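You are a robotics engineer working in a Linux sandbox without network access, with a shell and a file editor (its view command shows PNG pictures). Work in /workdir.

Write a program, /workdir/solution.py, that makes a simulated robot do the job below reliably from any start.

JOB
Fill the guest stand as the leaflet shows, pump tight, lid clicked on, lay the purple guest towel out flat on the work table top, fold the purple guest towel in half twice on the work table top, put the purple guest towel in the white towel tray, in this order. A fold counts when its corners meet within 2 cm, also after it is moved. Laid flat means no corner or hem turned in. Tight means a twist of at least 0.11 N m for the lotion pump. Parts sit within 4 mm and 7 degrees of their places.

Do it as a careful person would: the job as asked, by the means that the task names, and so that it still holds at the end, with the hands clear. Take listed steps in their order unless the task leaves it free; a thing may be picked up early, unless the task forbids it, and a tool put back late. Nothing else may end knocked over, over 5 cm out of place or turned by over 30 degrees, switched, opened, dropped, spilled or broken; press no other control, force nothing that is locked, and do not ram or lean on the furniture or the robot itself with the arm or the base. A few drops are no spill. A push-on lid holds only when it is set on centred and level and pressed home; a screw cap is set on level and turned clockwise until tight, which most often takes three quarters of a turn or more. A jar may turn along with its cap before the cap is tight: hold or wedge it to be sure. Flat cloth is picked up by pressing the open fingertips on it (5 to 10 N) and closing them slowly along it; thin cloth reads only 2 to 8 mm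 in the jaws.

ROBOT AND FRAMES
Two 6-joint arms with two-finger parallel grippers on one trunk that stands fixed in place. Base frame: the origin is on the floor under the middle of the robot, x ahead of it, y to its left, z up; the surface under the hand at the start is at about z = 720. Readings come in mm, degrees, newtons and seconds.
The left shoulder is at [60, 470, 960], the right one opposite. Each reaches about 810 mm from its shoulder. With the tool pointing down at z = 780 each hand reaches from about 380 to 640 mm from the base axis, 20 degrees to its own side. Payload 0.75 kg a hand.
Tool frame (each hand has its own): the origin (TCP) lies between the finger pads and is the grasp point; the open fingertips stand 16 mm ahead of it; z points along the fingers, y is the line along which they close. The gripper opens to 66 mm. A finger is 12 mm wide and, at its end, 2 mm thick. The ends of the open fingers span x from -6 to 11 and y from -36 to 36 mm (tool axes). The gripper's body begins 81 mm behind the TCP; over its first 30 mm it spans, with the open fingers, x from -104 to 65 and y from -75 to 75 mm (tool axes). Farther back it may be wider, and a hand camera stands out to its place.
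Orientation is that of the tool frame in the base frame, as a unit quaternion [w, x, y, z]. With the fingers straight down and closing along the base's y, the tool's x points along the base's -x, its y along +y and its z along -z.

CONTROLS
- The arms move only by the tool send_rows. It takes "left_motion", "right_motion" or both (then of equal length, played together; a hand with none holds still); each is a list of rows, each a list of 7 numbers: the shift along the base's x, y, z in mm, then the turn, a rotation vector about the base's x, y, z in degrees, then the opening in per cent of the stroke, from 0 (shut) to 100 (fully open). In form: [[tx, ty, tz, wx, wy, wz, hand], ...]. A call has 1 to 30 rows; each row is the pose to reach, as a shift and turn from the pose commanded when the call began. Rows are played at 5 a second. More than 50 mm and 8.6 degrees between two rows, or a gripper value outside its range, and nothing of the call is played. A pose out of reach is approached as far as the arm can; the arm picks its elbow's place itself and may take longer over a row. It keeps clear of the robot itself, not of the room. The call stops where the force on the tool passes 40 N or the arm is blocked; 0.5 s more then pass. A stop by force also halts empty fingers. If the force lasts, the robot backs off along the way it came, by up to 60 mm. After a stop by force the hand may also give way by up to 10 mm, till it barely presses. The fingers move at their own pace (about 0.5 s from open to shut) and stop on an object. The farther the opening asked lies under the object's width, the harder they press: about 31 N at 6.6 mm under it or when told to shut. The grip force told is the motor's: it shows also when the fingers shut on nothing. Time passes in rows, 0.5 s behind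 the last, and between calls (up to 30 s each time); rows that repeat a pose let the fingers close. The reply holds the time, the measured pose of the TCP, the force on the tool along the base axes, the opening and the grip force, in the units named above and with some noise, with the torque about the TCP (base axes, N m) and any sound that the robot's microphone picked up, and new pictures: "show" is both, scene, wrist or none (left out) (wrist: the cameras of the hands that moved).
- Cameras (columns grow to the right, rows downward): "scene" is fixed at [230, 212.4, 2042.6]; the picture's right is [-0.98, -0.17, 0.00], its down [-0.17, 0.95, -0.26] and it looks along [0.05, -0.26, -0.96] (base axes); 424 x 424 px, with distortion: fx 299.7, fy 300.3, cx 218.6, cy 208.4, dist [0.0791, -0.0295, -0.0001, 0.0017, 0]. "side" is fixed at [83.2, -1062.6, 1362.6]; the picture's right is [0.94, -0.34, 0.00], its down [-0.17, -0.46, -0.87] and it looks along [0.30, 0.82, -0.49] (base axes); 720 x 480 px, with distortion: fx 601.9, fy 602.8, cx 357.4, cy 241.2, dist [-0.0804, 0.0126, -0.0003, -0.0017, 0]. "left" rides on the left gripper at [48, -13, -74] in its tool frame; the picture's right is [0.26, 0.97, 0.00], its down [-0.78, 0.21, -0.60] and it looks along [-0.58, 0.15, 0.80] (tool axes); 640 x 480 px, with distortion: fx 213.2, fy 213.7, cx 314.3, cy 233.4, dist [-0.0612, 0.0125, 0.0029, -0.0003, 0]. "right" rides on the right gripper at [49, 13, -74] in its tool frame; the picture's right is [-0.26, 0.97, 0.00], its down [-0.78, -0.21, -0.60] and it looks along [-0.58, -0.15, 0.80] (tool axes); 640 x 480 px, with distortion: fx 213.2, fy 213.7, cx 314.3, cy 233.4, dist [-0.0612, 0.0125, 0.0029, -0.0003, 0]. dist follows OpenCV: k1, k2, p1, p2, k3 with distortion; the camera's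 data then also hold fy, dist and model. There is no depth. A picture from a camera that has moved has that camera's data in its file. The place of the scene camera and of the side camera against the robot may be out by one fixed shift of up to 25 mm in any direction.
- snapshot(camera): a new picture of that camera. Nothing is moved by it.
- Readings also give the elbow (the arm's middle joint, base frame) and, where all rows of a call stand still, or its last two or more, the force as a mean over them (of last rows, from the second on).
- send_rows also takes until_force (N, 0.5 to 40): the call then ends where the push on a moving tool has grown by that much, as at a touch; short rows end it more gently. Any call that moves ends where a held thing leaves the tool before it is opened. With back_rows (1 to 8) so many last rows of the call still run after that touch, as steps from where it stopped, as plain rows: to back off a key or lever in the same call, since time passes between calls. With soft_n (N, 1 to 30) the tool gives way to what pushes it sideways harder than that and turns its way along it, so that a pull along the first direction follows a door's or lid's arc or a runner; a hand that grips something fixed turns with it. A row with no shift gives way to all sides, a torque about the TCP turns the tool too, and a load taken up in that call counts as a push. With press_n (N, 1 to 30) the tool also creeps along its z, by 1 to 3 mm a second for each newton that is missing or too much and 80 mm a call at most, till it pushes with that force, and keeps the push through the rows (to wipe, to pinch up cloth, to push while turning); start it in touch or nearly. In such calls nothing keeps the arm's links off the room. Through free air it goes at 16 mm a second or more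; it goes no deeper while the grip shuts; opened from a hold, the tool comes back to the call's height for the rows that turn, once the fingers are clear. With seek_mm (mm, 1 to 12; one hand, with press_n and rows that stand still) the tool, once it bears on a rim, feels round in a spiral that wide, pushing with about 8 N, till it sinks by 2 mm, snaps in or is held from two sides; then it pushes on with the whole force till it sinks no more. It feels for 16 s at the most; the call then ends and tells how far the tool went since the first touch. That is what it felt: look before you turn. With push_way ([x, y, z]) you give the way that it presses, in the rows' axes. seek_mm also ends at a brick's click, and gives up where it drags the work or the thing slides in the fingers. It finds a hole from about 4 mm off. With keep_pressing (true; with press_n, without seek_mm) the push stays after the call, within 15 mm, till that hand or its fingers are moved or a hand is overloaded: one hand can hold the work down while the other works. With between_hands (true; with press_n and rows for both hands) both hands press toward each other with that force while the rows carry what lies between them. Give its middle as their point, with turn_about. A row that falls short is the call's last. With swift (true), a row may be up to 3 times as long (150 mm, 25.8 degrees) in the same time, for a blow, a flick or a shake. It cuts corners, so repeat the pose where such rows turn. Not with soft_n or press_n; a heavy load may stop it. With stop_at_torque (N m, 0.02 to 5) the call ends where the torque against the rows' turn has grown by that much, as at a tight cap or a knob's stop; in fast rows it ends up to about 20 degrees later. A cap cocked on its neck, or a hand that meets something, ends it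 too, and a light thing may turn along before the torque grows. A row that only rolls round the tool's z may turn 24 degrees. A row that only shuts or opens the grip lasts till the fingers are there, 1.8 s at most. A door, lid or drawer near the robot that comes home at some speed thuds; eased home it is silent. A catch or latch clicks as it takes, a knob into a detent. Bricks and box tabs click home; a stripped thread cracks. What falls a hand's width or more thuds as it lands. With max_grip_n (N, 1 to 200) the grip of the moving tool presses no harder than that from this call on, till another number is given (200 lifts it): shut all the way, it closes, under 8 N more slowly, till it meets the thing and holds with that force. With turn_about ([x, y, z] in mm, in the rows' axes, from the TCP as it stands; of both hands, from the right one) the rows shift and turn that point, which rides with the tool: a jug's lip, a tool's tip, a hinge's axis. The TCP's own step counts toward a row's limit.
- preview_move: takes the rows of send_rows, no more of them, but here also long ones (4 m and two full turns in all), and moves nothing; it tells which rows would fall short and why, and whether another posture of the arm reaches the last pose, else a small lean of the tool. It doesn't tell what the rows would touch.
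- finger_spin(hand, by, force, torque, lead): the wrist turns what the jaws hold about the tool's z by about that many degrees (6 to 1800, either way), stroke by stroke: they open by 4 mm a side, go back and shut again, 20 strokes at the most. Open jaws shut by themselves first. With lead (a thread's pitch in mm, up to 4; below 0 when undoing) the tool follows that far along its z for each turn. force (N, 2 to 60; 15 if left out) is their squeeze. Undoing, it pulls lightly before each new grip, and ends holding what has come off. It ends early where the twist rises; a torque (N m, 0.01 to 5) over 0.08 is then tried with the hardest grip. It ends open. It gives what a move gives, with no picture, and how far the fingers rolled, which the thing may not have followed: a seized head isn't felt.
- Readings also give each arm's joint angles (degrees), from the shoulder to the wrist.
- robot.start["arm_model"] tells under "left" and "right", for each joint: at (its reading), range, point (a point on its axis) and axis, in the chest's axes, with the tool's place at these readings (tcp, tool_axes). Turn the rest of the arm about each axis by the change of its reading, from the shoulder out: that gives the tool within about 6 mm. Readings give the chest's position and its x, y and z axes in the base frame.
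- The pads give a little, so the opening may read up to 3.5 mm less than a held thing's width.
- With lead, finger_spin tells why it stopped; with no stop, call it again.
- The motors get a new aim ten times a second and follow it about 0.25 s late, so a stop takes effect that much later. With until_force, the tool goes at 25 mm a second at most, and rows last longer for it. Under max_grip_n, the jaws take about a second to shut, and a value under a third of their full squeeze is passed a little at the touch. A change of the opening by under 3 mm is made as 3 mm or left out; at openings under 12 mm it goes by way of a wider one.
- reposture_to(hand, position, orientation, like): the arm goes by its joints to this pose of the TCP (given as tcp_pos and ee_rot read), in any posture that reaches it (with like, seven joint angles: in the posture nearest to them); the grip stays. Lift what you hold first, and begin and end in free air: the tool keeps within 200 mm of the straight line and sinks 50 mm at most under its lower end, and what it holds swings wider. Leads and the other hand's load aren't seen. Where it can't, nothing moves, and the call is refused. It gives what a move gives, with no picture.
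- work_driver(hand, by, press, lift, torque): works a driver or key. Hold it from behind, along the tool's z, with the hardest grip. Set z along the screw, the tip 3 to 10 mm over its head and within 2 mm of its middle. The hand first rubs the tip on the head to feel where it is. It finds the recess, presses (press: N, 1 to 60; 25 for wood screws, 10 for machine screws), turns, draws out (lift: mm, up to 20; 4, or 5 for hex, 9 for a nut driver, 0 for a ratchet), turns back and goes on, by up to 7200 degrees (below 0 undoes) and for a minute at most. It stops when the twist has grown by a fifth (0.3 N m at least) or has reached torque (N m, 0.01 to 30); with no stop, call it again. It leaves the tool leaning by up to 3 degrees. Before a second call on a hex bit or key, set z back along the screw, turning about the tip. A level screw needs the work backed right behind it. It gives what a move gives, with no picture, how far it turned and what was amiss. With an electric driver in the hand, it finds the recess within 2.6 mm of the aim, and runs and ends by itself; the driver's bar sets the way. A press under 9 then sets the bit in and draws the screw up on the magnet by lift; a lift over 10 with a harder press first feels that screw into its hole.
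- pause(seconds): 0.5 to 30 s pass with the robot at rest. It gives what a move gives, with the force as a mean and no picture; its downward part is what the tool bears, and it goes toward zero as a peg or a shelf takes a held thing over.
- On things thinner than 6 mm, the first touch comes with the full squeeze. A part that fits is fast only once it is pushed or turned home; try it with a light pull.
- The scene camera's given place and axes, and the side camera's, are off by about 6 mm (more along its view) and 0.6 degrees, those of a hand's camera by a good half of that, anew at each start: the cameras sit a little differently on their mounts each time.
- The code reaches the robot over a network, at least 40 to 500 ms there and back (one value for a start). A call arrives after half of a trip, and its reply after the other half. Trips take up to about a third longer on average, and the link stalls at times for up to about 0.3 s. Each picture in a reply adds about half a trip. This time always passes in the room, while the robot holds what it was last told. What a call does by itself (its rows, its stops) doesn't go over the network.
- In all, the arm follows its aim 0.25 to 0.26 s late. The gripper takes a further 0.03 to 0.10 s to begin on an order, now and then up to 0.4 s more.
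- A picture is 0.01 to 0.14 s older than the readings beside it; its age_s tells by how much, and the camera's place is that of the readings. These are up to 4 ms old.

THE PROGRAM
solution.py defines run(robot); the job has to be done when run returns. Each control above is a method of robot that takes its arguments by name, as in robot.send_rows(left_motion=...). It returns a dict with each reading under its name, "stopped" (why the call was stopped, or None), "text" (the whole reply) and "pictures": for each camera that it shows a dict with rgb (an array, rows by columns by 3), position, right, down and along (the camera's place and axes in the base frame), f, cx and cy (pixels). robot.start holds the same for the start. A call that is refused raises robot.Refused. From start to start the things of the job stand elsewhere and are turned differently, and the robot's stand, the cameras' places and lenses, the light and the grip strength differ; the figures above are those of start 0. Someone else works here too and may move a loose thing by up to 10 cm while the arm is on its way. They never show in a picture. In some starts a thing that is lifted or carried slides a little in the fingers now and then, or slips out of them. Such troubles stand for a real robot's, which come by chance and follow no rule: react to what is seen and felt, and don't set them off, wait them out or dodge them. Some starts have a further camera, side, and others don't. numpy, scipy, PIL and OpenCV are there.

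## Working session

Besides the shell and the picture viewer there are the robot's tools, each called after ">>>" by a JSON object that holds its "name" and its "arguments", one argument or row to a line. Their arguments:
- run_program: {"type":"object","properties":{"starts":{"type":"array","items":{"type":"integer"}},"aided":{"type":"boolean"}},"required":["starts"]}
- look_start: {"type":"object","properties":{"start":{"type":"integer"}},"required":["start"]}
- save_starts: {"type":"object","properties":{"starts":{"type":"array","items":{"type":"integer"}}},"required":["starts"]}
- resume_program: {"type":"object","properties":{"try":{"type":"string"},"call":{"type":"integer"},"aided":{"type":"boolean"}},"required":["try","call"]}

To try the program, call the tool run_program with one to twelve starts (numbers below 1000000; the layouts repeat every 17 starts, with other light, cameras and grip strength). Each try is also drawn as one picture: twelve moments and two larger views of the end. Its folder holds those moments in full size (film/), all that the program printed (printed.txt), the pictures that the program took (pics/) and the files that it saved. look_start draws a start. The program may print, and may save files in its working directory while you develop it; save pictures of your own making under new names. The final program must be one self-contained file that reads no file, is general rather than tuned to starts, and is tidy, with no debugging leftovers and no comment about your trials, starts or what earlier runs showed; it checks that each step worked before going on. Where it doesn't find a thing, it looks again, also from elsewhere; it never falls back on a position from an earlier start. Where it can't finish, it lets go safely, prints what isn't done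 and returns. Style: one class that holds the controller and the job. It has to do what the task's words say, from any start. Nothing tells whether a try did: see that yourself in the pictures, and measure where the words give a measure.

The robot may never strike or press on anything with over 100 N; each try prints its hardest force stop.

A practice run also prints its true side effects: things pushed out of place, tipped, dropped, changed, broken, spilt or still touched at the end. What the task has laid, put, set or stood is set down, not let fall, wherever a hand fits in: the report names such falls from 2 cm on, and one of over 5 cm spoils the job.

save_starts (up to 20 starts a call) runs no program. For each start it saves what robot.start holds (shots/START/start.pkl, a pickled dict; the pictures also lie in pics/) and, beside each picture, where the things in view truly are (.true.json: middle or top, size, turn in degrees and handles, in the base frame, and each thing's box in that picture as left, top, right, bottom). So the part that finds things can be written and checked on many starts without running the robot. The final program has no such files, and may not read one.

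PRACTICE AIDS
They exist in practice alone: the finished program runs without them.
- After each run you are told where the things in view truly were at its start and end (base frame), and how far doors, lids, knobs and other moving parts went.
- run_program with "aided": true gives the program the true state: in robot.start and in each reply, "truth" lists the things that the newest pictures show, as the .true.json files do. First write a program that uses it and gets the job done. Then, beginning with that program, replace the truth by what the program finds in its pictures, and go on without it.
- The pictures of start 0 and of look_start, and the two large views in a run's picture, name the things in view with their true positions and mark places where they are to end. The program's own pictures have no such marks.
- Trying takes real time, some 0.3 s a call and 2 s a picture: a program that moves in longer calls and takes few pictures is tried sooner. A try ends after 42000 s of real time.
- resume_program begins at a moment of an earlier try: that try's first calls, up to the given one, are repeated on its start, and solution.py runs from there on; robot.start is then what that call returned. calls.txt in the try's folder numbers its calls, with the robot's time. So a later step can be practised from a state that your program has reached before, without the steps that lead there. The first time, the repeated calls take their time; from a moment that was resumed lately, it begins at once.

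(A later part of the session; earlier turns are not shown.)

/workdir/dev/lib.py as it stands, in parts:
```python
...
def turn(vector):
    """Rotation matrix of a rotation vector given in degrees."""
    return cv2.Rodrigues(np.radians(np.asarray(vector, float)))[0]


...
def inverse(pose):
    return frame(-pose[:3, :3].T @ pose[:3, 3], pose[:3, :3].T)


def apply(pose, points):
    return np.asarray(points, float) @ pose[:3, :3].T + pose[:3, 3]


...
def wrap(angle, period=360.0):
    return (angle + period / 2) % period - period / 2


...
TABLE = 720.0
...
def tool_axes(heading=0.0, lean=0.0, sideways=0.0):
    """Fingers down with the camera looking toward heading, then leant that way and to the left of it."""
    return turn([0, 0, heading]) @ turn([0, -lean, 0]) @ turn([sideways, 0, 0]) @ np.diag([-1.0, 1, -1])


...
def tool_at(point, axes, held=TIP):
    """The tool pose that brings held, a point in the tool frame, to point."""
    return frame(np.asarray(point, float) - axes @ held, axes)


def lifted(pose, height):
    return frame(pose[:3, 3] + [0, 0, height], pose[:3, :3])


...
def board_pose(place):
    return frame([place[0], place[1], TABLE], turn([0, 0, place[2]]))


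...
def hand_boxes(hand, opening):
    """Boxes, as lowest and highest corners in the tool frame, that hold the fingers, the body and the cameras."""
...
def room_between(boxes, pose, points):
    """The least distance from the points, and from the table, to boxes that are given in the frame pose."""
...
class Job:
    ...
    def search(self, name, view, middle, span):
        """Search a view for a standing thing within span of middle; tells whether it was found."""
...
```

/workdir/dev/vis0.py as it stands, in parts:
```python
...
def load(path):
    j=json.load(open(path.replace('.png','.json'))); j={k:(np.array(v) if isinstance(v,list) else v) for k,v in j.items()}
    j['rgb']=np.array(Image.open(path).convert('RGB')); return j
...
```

```bash
cd /workdir/dev && grep -n -A16 "^def hand_boxes" things.py; grep -n -A8 "^def room_between" things.py; cat dry.py; grep -h -A0 "^down" ../runs/053_start2[137]/log.txt | head -3 | cut -c1-100; ls ../runs/053_start27/pics | grep -c side;  ls ../runs/053_start32/pics | grep -c side
```

```text
204:def hand_boxes(hand, opening):
205-    """Boxes, as lowest and highest corners in the tool frame, that hold the fingers, the body and the cameras."""
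206-    side = 1 if hand == 'right' else -1
207-    boxes = [((-32, -76, -112), (32, 76, -79)), ((-106, -25, -140), (0, 25, -79)), ((-40, -40, -220), (40, 40, -112)),
208-             ((25, 13 * side - 17, -110), (67, 13 * side + 17, -60))]
209-    for back, front, inner, outer, low, high in ((-6, 11, 0, 4.5, 8, 16), (-9, 12, 0, 8.5, 0, 8), (-14, 16, 1.5, 17, -20, 0),
210-                                                 (-23, 22, 3.5, 27, -45, -20), (-27, 27, 6, 29, -66, -45), (-27, 27, 0, 42, -80, -66)):
211-        boxes += [((back, opening / 2 + inner, low), (front, opening / 2 + outer, high)),
212-                  ((back, -opening / 2 - outer, low), (front, -opening / 2 - inner, high))]
213-    return np.array(boxes, float)
214-
215-
216-def surface_of(cylinders):
217-    """Points on upright cylinders (x, y, radius, foot, top)."""
218-    rings = [ring((x, y, z), radius, 16)[:, 0] for x, y, radius, foot, top in cylinders
219-             for z in np.linspace(foot, top, int(2 + (top - foot) / 12))]
220-    return np.concatenate(rings + [ring((x, y, top), radius / 2, 6)[:, 0] for x, y, radius, _, top in cylinders])
223:def room_between(boxes, pose, points):
224-    """The least distance from the points, and from the table, to boxes that are given in the frame pose."""
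225-    local = apply(inverse(pose), points)[:, None]
226-    beyond = np.maximum(boxes[:, 0] - local, local - boxes[:, 1])
227-    distance = np.linalg.norm(beyond.clip(0), axis=2) + beyond.max(2).clip(None, 0)
228-    lowest = (boxes[:4] * pose[2, :3]).min(1).sum(1).min() + pose[2, 3]
229-    return min(distance.min(), lowest - TABLE)
"""kinematic dry run of the stand steps: python dry.py starts..."""
from lg import *
import lib,sys,time,os; VERB=os.environ.get('V','').split()
lib.say=lambda *a:None; lib.rel=lambda *a:''; lib.extra=lambda r:''; lib.TRAIL[:]=0; lib.TRAIL_SPREAD[:]=0
lib.fit_round=lambda thing,view,pose,spread,*a,**k:(pose,np.eye(6),1.0); lib.tint_share=lambda *a:1
np.set_printoptions(suppress=True,precision=0,linewidth=200)
class Mock:
    class Refused(Exception): pass
    def __init__(s,start):
        s.start=start; s.r=dict(start); s.arm={h:arm_of(start,h) for h in HANDS}; s.q={h:s.arm[h]['at'] for h in HANDS}; s.log=[]; s.trace=[]; s.width=0; s.turned=0; s.t=0
    def reply(s,stopped=None,text=''):
        r=dict(s.r); r['stopped']=stopped; r['text']=text; r['pictures']={}; s.log.append(1); r['time']=s.t
        for h in HANDS:
            T=arm_pose(s.arm[h],s.q[h])[0]; x,y,z,w=Rotation.from_matrix(T[:3,:3]).as_quat(); r[h+'_tcp_pos']=list(T[:3,3]); r[h+'_ee_rot']=[w,x,y,z]; r[h+'_joint angles']=list(np.insert(s.q[h],2,0))
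        return r
    def pause(s,**k): return s.reply()
    def send_rows(s,**k):
        J=s.J
        for h in HANDS:
            m=k.get(h+'_motion')
            if m is None: continue
            assert 1<=len(m)<=30 and all(0<=a[6]<=100 for a in m); T0=arm_pose(s.arm[h],s.q[h])[0]; last=T0
            for a in m:
                T=nudged(T0,np.array(a[:6])); d=offset(T,last); assert np.linalg.norm(d[:3])<=50 and np.linalg.norm(d[3:])<=8.6,d; last=T
                s.q[h],room=arm_joints(s.arm[h],T,s.q[h])
                if h=='right': s.trace.append([*s.q[h],room,J.room(h,T,max(a[6]*.66,s.width if J.load else 0),J.obstacles(s.skip)),np.degrees(np.arccos(-T[2,2].clip(-1,1))),*T[:3,3],heading_of(T)])
            s.r[h+'_opening']=max(m[-1][6]*.66,s.width)
        s.t+=len(k.get('left_motion') or k['right_motion'])/5+.8
        return s.reply(*(('sank','heard: snap') if 'seek_mm' in k else ()))
def dry(st,shift={},stop=None):
    J0,T=shot(st); m=Mock(J0.robot.start); J=m.J=J0; J.robot=m
    for b in ('stand','blue tray'):
        t=T[NAMES[b]]; J.state[J.part[b]]=np.add([*t['centre'][:2],t['yaw']+90],shift.get(b,0)); J.known.add(b)
    for n in ('mug','flask','pump','pot','dish','lid','soap'):
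        t=T[NAMES[n]]; J.note(n,np.array([*t['centre'][:2],t['foot_top_z'][0]])+shift.get(n,0))
    J.note('socket', apply(J.board('stand'), SOCKET * [1, 1, 0])); J.note('holder', J.where('pump') - [0, 0, PUMP_FOOT])
    t=T[NAMES['brush']]; lying=frame([*t['centre'][:2],740],turn([0,0,t['yaw']-90])@turn([0,90,0]))@frame([0,0,-77])
    J.look=lambda h:SimpleNamespace(covered=None); J.find_brush=lambda:(J.look_down('right',J.board('blue tray')[:3,3],220) and lying,np.eye(6))
    def search(n,v,p,s): J.note(n,p); return True
    J.search=search; lib.nozzle_votes=lambda *a:1.0*(np.abs(BEARINGS-176)<3); B=iter([-60,-90,-90]); lib.fit_brush_head=lambda *a:(np.zeros(2),next(B),1)
    lower=J.lower
    def low(foot,heading,*a): return lower(foot,heading,*a)
    J.bear_down=lambda *a,**k:None
    def screw():
        mid=J.bearing('right',J.where('flask')); h=J.take_head(mid+158)[0]; J.twist(h,h-mid+158); J.let_go()
    out=[]; pick,pb=J.pick,J.brush_grasp
    def pk(n,*a): m.width=THINGS[n].grip[0]-1.5; m.skip=m.skip+[n]; return pick(n,*a)
    def bg(*a): m.width=10.5; return pb(*a)
    J.pick,J.brush_grasp=pk,bg
    for nm,w,skip,f,*a in (('mug',49.5,['mug'],J.seat,'mug'),('flask',40.5,['flask'],J.seat,'flask'),('pump',25,['pump','holder','flask'],J.set_pump),('screw',15.5,['pump','flask'],screw),('park',11.5,['lid'],J.park,'lid'),('brush',10.5,['brush'],J.stand_brush),('brist',5,['brush'],J.face_bristles),('pot',44.5,['pot'],J.seat,'pot'),('dish',56.5,['dish'],J.seat,'dish'),('lid',11.5,['lid','pot'],J.close_pot),('soap',41.5,['soap','dish'],J.lay_soap)):
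        m.trace=[]; m.width=w; m.skip=skip; t0=time.process_time(); s0=m.t
        if nm==stop: return J
        try: f(*a)
        except Trouble as e: out.append(f'{nm} FAIL {e}'); J.load=None; break
        tr=np.array(m.trace); bad=[f'{k}{v:.0f}' for k,v,b in (('p',tr[:,4].min(),tr[:,4].min()<18),('j4=',np.abs(tr[:,3]).max(),np.abs(tr[:,3]).max()>50),('lim',tr[:,6].min(),tr[:,6].min()<3),('clr',tr[:,7].min(),tr[:,7].min()<3),('L',tr[-1,8],tr[-1,8]>4),('cpu',time.process_time()-t0,time.process_time()-t0>6)) if b]
        if VERB and nm in VERB: print(' ',nm,'minp',tr[tr[:,4].argmin()],'\n     minclr',tr[tr[:,7].argmin()])
        if bad: out.append(nm+':'+','.join(bad))
    print(st,round(m.t),' | '.join(out),flush=True)
if __name__=='__main__':
    for st in sys.argv[1:] or range(17): dry(int(st))
down 461 (461) [[324, -265, 733], [334, 75, 735], [304, 88, 726], [297, -252, 738]] 0.52 753.0 gap 4
--
down 479 (479) [[293, -133, 736], [285, -100, 775], [298, -58, 746], [289, -125, 732]] 0.27 778.0 ga
32
34
```

```bash
cd /workdir/dev && cat > t83.py <<'E'
from lib import *
def pts(hand,pose,op):
    sh=np.array(np.meshgrid(*[np.linspace(0,1,7)]*3)).reshape(3,-1).T
    return apply(pose,np.concatenate([lo+sh*(hi-lo) for lo,hi in hand_boxes(hand,op)]))
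def left(L,b,back,z):
    out=turn([0,0,b]); return tool_at([370,-110+back,TABLE+z],turn(-L*out[:,1])@tool_axes(0))
for L,b in ((12,-60),(20,-60),(28,-60),(28,-90),(36,-90)):
  P=np.r_[pts('left',left(L,b,37,24),8),pts('left',left(L,b,70,60),8)]
  print('left lean',L,b)
  for h,dx in ((90,0),(90,-35),(90,35),(70,0),(70,-35),(50,-35),(50,-50),(110,35),(130,45)):
    print('  h',h,'dx',dx,[(lean,round(room_between(hand_boxes('right',30),lifted(R,500),P+[0,0,500]))) for lean in (30,40,45) for R in [tool_at([370+dx,-98,TABLE+5],tool_axes(h,lean))]])
print([(lean,round(room_between(hand_boxes('right',30),tool_at([370,-98,TABLE+5],tool_axes(90,lean)),np.zeros((1,3))))) for lean in (30,35,40,45)])
E
python t83.py
```

```text
left lean 12 -60
  h 90 dx 0 [(30, -24), (40, -23), (45, -23)]
  h 90 dx -35 [(30, -24), (40, -21), (45, -21)]
  h 90 dx 35 [(30, -20), (40, -15), (45, -15)]
  h 70 dx 0 [(30, -25), (40, -23), (45, -24)]
  h 70 dx -35 [(30, -22), (40, -21), (45, -21)]
  h 50 dx -35 [(30, -24), (40, -21), (45, -13)]
  h 50 dx -50 [(30, -20), (40, -14), (45, -6)]
  h 110 dx 35 [(30, -23), (40, -13), (45, -7)]
  h 130 dx 45 [(30, -18), (40, -6), (45, 1)]
left lean 20 -60
  h 90 dx 0 [(30, -22), (40, -21), (45, -19)]
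  h 90 dx -35 [(30, -25), (40, -22), (45, -18)]
  h 90 dx 35 [(30, -9), (40, -7), (45, -7)]
  h 70 dx 0 [(30, -24), (40, -25), (45, -19)]
  h 70 dx -35 [(30, -23), (40, -24), (45, -18)]
  h 50 dx -35 [(30, -24), (40, -25), (45, -21)]
  h 50 dx -50 [(30, -23), (40, -17), (45, -14)]
  h 110 dx 35 [(30, -11), (40, -5), (45, -2)]
  h 130 dx 45 [(30, -9), (40, 4), (45, 8)]
left lean 28 -60
  h 90 dx 0 [(30, -23), (40, -18), (45, -10)]
  h 90 dx -35 [(30, -25), (40, -16), (45, -9)]
  h 90 dx 35 [(30, 0), (40, 1), (45, 1)]
  h 70 dx 0 [(30, -25), (40, -18), (45, -11)]
  h 70 dx -35 [(30, -24), (40, -16), (45, -11)]
  h 50 dx -35 [(30, -24), (40, -18), (45, -13)]
  h 50 dx -50 [(30, -25), (40, -18), (45, -10)]
  h 110 dx 35 [(30, -8), (40, 1), (45, 1)]
  h 130 dx 45 [(30, -4), (40, 5), (45, 11)]
left lean 28 -90
  h 90 dx 0 [(30, -21), (40, -12), (45, -4)]
  h 90 dx -35 [(30, -18), (40, -12), (45, -4)]
  h 90 dx 35 [(30, -24), (40, -12), (45, -4)]
  h 70 dx 0 [(30, -25), (40, -14), (45, -7)]
  h 70 dx -35 [(30, -22), (40, -11), (45, -2)]
  h 50 dx -35 [(30, -24), (40, -10), (45, -1)]
  h 50 dx -50 [(30, -15), (40, -4), (45, 6)]
  h 110 dx 35 [(30, -24), (40, -13), (45, -4)]
  h 130 dx 45 [(30, -22), (40, -9), (45, 0)]
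left lean 36 -90
  h 90 dx 0 [(30, -19), (40, -1), (45, 8)]
  h 90 dx -35 [(30, -18), (40, -1), (45, 8)]
  h 90 dx 35 [(30, -19), (40, -1), (45, 8)]
  h 70 dx 0 [(30, -19), (40, -3), (45, 3)]
  h 70 dx -35 [(30, -18), (40, 0), (45, 10)]
  h 50 dx -35 [(30, -18), (40, -1), (45, 8)]
  h 50 dx -50 [(30, -13), (40, 5), (45, 17)]
  h 110 dx 35 [(30, -18), (40, -2), (45, 7)]
  h 130 dx 45 [(30, -18), (40, 0), (45, 10)]
[(30, 38), (35, 30), (40, 22), (45, 13)]
```

```bash
cd /workdir/dev && cat t80.py; python t80.py 053 2>&1 | cut -c1-260
```

```text
# fold 2 trace: truth corners at every call with truth
import pickle,sys,re,glob,numpy as np
np.set_printoptions(suppress=True,precision=0,linewidth=220)
for d in sorted(glob.glob('../runs/%s_*'%sys.argv[1])):
    txt=open(d+'/log.txt').read(); m=re.search(r'FOLDED SPREAD \S+ (\d+)',txt)
    if not m: continue
    n=int(m.group(1)); L=pickle.load(open(d+'/log.pkl','rb')); print(d[-7:]); first=None
    for k in range(n-13,n+1):
        r=L['log'][k-1]['reply']; t=[t for t in r.get('truth') or [] if t['name'].startswith('purple')]
        if not t or 'left_tcp_pos' not in r or not r['pictures']: continue
        c=np.array(t[0]['own_corners'])
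        if first is None: o=np.argsort(c[:,1]); o=sorted(o[:2],key=lambda k:c[k,2])+sorted(o[2:],key=lambda k:-c[k,2]); first=c[o[0]].copy(); first[2]=720
        print(' ',k,'tcp',np.array(r['left_tcp_pos'])-first,'gap',r['left_opening'],*(c[o]-first),'mid',np.array(t[0]['centre'])-first)
start19
  189 tcp [ 11. 334.  18.] gap 55.1 [ 0.  0. 11.] [ 1.  4. 19.] [-59. 332.   8.] [-57. 336.   3.] mid [ 37. 180.   6.]
  191 tcp [ 10. 329.  42.] gap 7.6 [ 3. 10. 11.] [ 5. 15. 19.] [-51. 343.  41.] [-47. 347.  30.] mid [ 33. 194.  10.]
  192 tcp [  9. 350. 129.] gap 7.6 [-24. 159.  11.] [-23. 164.  19.] [-58. 355. 125.] [-57. 350. 115.] mid [ 12. 307.  35.]
  193 tcp [ 28. 210.  37.] gap 7.6 [-21. 149.  11.] [-21. 153.  18.] [-37. 216.  37.] [-32. 220.  26.] mid [ 21. 250.  13.]
  196 tcp [ 32. 171. 115.] gap 41.8 [-21. 145.   7.] [-22. 150.  12.] [-29. 147.  24.] [-32. 164.  26.] mid [ 22. 245.  12.]
  199 tcp [ 11. 331. 149.] gap 66.1 [-21. 145.   7.] [-22. 150.  12.] [-29. 147.  24.] [-32. 164.  26.] mid [ 22. 245.  12.]
start21
  472 tcp [ 69. 340. 168.] gap 64.3 [ 0.  0. 14.] [  4. -11.  17.] [  9. 332.  20.] [ 11. 345.   4.] mid [ 69. 164.   6.]
  474 tcp [ 74. 323.  22.] gap 52.4 [ 0.  0. 14.] [  4. -11.  17.] [ 14. 332.  19.] [ 14. 342.   6.] mid [ 70. 164.   6.]
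  476 tcp [ 73. 321.  41.] gap 6.5 [ 0.  8. 14.] [ 5. -1. 17.] [ 13. 332.  48.] [ 25. 351.  19.] mid [ 70. 174.   9.]
  477 tcp [ 72. 318. 143.] gap 6.5 [ -4. 144.  14.] [  0. 134.  17.] [ 13. 318. 152.] [ 31. 355. 127.] mid [ 69. 271.  38.]
  478 tcp [ 52. 167.  47.] gap 6.5 [ -4. 131.  12.] [  1. 123.  16.] [ -8. 155.  55.] [  5. 197.  26.] mid [ 61. 210.  14.]
  481 tcp [ 44. 125. 123.] gap 42.2 [ -6. 129.   7.] [ -1. 122.  10.] [-15. 127.   9.] [-12. 132.  23.] mid [ 61. 206.  12.]
  484 tcp [ 68. 292. 164.] gap 66.0 [ -6. 129.   7.] [ -1. 122.  10.] [-15. 127.   9.] [-12. 132.  23.] mid [ 61. 206.  12.]
start23
  393 tcp [ 86. 328.  20.] gap 53.2 [ 0.  0. 12.] [ 5.  0. 16.] [ 27. 339.  11.] [ 21. 350.   4.] mid [ 77. 169.   7.]
  395 tcp [ 84. 325.  42.] gap 6.7 [ 1. 12. 10.] [ 3. 14. 15.] [ 29. 335.  57.] [ 31. 356.  37.] mid [ 77. 182.  10.]
  396 tcp [ 80. 297. 141.] gap 6.4 [  2. 121.  10.] [  4. 124.  15.] [ 25. 306. 154.] [ 29. 329. 143.] mid [ 79. 254.  39.]
  397 tcp [ 63. 147.  55.] gap 6.4 [  1. 120.   6.] [  3. 123.  11.] [  5. 149.  62.] [ 13. 180.  43.] mid [ 73. 195.  17.]
  400 tcp [ 49. 120. 126.] gap 41.7 [  1. 120.   4.] [  0. 123.  10.] [  1. 102.  10.] [ -5. 112.  23.] mid [ 72. 190.  13.]
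  403 tcp [ 76. 273. 152.] gap 65.8 [  1. 120.   4.] [  0. 123.  10.] [  1. 102.  10.] [ -5. 112.  23.] mid [ 72. 190.  13.]
start25
  396 tcp [ 78. 314.  22.] gap 54.8 [0. 0. 7.] [-6. -2. 13.] [ 16. 337.  12.] [ 17. 356.   3.] mid [ 69. 171.   6.]
  398 tcp [ 77. 310.  43.] gap 7.6 [-1. 18.  7.] [-5. 16. 13.] [ 29. 357.  35.] [ 34. 363.  12.] mid [ 70. 188.  10.]
  399 tcp [ 72. 317. 140.] gap 7.6 [  0. 157.   7.] [ -5. 155.  13.] [ 20. 359. 137.] [ 27. 369. 114.] mid [ 71. 285.  41.]
  400 tcp [ 60. 162.  55.] gap 7.6 [  1. 149.   6.] [ -4. 147.  12.] [  9. 203.  47.] [ 15. 211.  26.] mid [ 67. 218.  16.]
  403 tcp [ 44. 131. 133.] gap 42.1 [  1. 149.   3.] [ -4. 147.   8.] [ -3. 114.   3.] [ -5. 121.  17.] mid [ 66. 211.  12.]
  406 tcp [ 55. 276. 148.] gap 65.9 [  1. 149.   3.] [ -4. 147.   8.] [ -3. 114.   3.] [ -5. 121.  17.] mid [ 66. 211.  12.]
start27
  400 tcp [ 79. 351. 155.] gap 65.8 [0. 0. 4.] [13.  3. 19.] [ 18. 337.  13.] [ 13. 352.   3.] mid [ 77. 174.   7.]
  402 tcp [ 74. 334.  19.] gap 53.3 [0. 0. 4.] [13.  3. 19.] [ 21. 337.  19.] [ 14. 352.   3.] mid [ 78. 174.   7.]
  404 tcp [ 75. 328.  36.] gap 6.4 [ 0. 12.  4.] [13. 14. 17.] [ 23. 345.  38.] [ 37. 361.  13.] mid [ 77. 186.   9.]
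  405 tcp [ 76. 335. 143.] gap 6.4 [-10. 153.   4.] [  3. 154.  17.] [ 16. 333. 150.] [ 33. 368. 116.] mid [ 74. 288.  39.]
  406 tcp [ 49. 193.  37.] gap 6.4 [ -8. 145.   4.] [  4. 146.  18.] [ -9. 193.  42.] [  7. 231.  24.] mid [ 67. 234.  15.]
  409 tcp [ 40. 149. 114.] gap 41.4 [ -4. 141.   4.] [  7. 143.  14.] [ -8. 164.  16.] [-11. 169.  31.] mid [ 68. 229.  13.]
  412 tcp [ 74. 310. 159.] gap 65.9 [ -4. 141.   4.] [  7. 143.  14.] [ -8. 164.  16.] [-11. 169.  31.] mid [ 68. 229.  13.]
start28
  435 tcp [ 75. 340.  18.] gap 54.5 [0. 0. 8.] [ 9. -1. 25.] [  8. 329.  22.] [ 17. 352.  12.] mid [ 71. 170.   7.]
  437 tcp [ 75. 336.  40.] gap 6.7 [-1. 19.  9.] [ 8. 18. 24.] [  7. 342.  35.] [ 28. 370.  24.] mid [ 71. 189.   9.]
  438 tcp [ 78. 313. 136.] gap 6.4 [ -3. 133.   9.] [  6. 132.  24.] [ 12. 289. 131.] [ 31. 347. 124.] mid [ 69. 267.  36.]
  439 tcp [ 74. 166.  36.] gap 6.4 [ -4. 130.   6.] [  5. 129.  23.] [  8. 142.  31.] [ 22. 188.  27.] mid [ 69. 212.  15.]
  442 tcp [ 59. 123. 123.] gap 41.5 [ -4. 129.   4.] [ -1. 127.  17.] [  5. 136.  18.] [ 14. 124.  24.] mid [ 70. 210.  13.]
  445 tcp [ 41. 304. 154.] gap 66.1 [ -4. 129.   4.] [ -1. 127.  17.] [  5. 136.  18.] [ 14. 124.  24.] mid [ 70. 210.  13.]
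start30
  473 tcp [ 84. 329.  21.] gap 53.5 [0. 0. 5.] [15.  9. 24.] [ 35. 334.  24.] [ 14. 350.  10.] mid [ 79. 172.   7.]
  475 tcp [ 85. 326.  41.] gap 6.9 [ 1. 11.  5.] [17. 21. 24.] [ 30. 340.  43.] [ 31. 364.   8.] mid [ 79. 185.   9.]
  476 tcp [ 86. 342. 140.] gap 6.9 [  1. 160.   5.] [ 17. 169.  24.] [ 31. 337. 144.] [ 47. 394. 113.] mid [ 82. 299.  37.]
  477 tcp [ 62. 196.  42.] gap 6.9 [ -1. 153.   5.] [ 15. 161.  24.] [ 13. 184.  36.] [ 29. 226.  50.] mid [ 78. 238.  15.]
  480 tcp [ 47. 148. 123.] gap 42.2 [  0. 147.   4.] [ 11. 153.  14.] [  9. 165.  17.] [ -5. 171.  14.] mid [ 78. 231.  13.]
  483 tcp [ 70. 310. 165.] gap 66.0 [  0. 147.   4.] [ 11. 153.  14.] [  9. 165.  17.] [ -5. 171.  14.] mid [ 78. 231.  13.]
start31
  514 tcp [ 43. 342.  20.] gap 54.1 [0. 0. 7.] [-8.  3. 15.] [-20. 342.  16.] [-18. 356.   3.] mid [ 51. 179.   6.]
  516 tcp [ 43. 340.  41.] gap 10.0 [-1. 11.  8.] [-9. 14. 15.] [-19. 346.  46.] [-15. 364.  25.] mid [ 50. 190.   9.]
  517 tcp [ 38. 319. 147.] gap 10.0 [-13. 117.   8.] [-21. 120.  15.] [-26. 322. 150.] [-19. 345. 138.] mid [ 41. 263.  39.]
  518 tcp [ 49. 147.  61.] gap 10.0 [-13. 117.   7.] [-22. 120.  14.] [ -9. 148.  70.] [ -5. 172.  46.] mid [ 46. 196.  17.]
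  521 tcp [ 46. 131. 119.] gap 42.2 [-14. 117.   3.] [-22. 120.   8.] [-11.  92.   3.] [-11.  99.  22.] mid [ 46. 192.  12.]
  524 tcp [ 45. 276. 139.] gap 66.0 [-14. 117.   3.] [-22. 120.   8.] [-11.  92.   3.] [-11.  99.  22.] mid [ 46. 192.  12.]
start32
  410 tcp [ 42. 334.  20.] gap 53.8 [0. 0. 3.] [ 1. -5. 16.] [-20. 336.  25.] [-21. 351.   3.] mid [ 53. 176.   6.]
  412 tcp [ 42. 332.  40.] gap 6.6 [ 0. 17.  4.] [ 1. 13. 16.] [-25. 349.  39.] [ -8. 367.  10.] mid [ 51. 194.  10.]
  413 tcp [ 45. 312. 136.] gap 6.6 [ -5. 131.   4.] [ -4. 127.  16.] [-24. 309. 141.] [  8. 358. 111.] mid [ 48. 271.  37.]
  414 tcp [ 48. 166.  38.] gap 6.6 [ -2. 122.   4.] [ -2. 118.  15.] [-15. 140.  38.] [ -2. 195.  28.] mid [ 52. 213.  14.]
  417 tcp [ 49. 119. 121.] gap 41.6 [ -2. 120.   3.] [ -3. 116.  10.] [-14. 125.  14.] [-12. 132.  28.] mid [ 53. 209.  12.]
  420 tcp [ 46. 289. 170.] gap 63.7 [ -2. 120.   3.] [ -3. 116.  10.] [-14. 125.  14.] [-12. 132.  28.] mid [ 53. 209.  12.]
```

```bash
cd /workdir/dev && cat > t84.py <<'E'
# true corners in the tray frame after first TRAY
import pickle,sys,re,glob,numpy as np
from lib import *
np.set_printoptions(suppress=True,precision=0,linewidth=220)
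for d in sorted(glob.glob('../runs/%s_*'%sys.argv[1])):
    txt=open(d+'/log.txt').read(); m=re.search(r'TRAY SPREAD \S+ (\d+)',txt)
    if not m: continue
    n=int(m.group(1)); L=pickle.load(open(d+'/log.pkl','rb')); T={}
    for k in range(n):
        for t in L['log'][k]['reply'].get('truth') or []: T[t['name']]=t
    t,w=T['purple guest towel'],T['white towel tray']; P=inverse(board_pose([*w['centre'][:2],wrap(w['yaw'],90)]))
    print(d[-7:],np.round(w['centre'][:2]),round(wrap(w['yaw'],90)),*apply(P,t['own_corners']),'mid',apply(P,t['centre']),'tcp',[apply(P,L['log'][k]['reply']['left_tcp_pos']).round().tolist() for k in (n-4,)],re.findall('NOTE stowed (.*)',txt[m.end():])[:1],re.findall('NOTE short (.*)',txt)[-1])
print(w)
E
python t84.py 053
```

```text
start19 [414. 245.] 32 [-98. -50.  28.] [-92. -84.  11.] [-92. -79.  16.] [-98. -81.  28.] mid [ -9. -13.  17.] tcp [[15.0, 62.0, 30.0]] ['[185.4 151.8] [100.  110.9 720. ]'] 4
start21 [352. 260.] 5 [ -27. -105.   17.] [ -27. -105.   23.] [-60. -62.  21.] [ -33. -105.   13.] mid [17. -8. 17.] tcp [[6.0, 68.0, 32.0]] ['[196.6 162.6] [104.7 107.  720. ]'] 2
start23 [455. 298.] -12 [-82. -67.  14.] [-78. -86.  17.] [-87. -74.  25.] [-78. -72.  10.] mid [-8.  2. 18.] tcp [[4.0, 80.0, 31.0]] ['[187.2 146.7] [ 89.1 100.1 720. ]'] -14
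start27 [466. 251.] 17 [-70. -80.   9.] [-75. -44.  33.] [-68. -56.  19.] [-58. -81.  20.] mid [12.  2. 18.] tcp [[21.0, 71.0, 32.0]] ['[186.7 155. ] [ 93.4 107.2 720. ]'] 12
start28 [408. 295.] -3 [-85. -80.  21.] [-92. -91.  21.] [-101.  -85.    9.] [-76. -84.  27.] mid [-34.   5.  18.] tcp [[-33.0, 82.0, 32.0]] ['[181.9 150.9] [117.   95.5 720. ]'] -7
start30 [363. 159.] -2 [ -84. -103.    9.] [-89. -73.  12.] [-69. -85.  22.] [-69. -99.  20.] mid [-10. -12.  17.] tcp [[-2.0, 57.0, 32.0]] ['[184.4 157.5] [ 94.  109.3 720. ]'] 8
start32 [389. 272.] 17 [-75. -83.  20.] [ -71. -101.   16.] [ -70. -100.    8.] [-77. -76.  33.] mid [ -3. -12.  17.] tcp [[7.0, 62.0, 32.0]] ['[186.5 150.4] [ 80.4 108.9 720. ]'] 4
{'name': 'white towel tray', 'centre': [389.0, 272.0, 735.0], 'size': [225.0, 235.0, 30.0], 'yaw': -73.0, 'tilt': 0, 'foot_top_z': [720.0, 750.0]}
```

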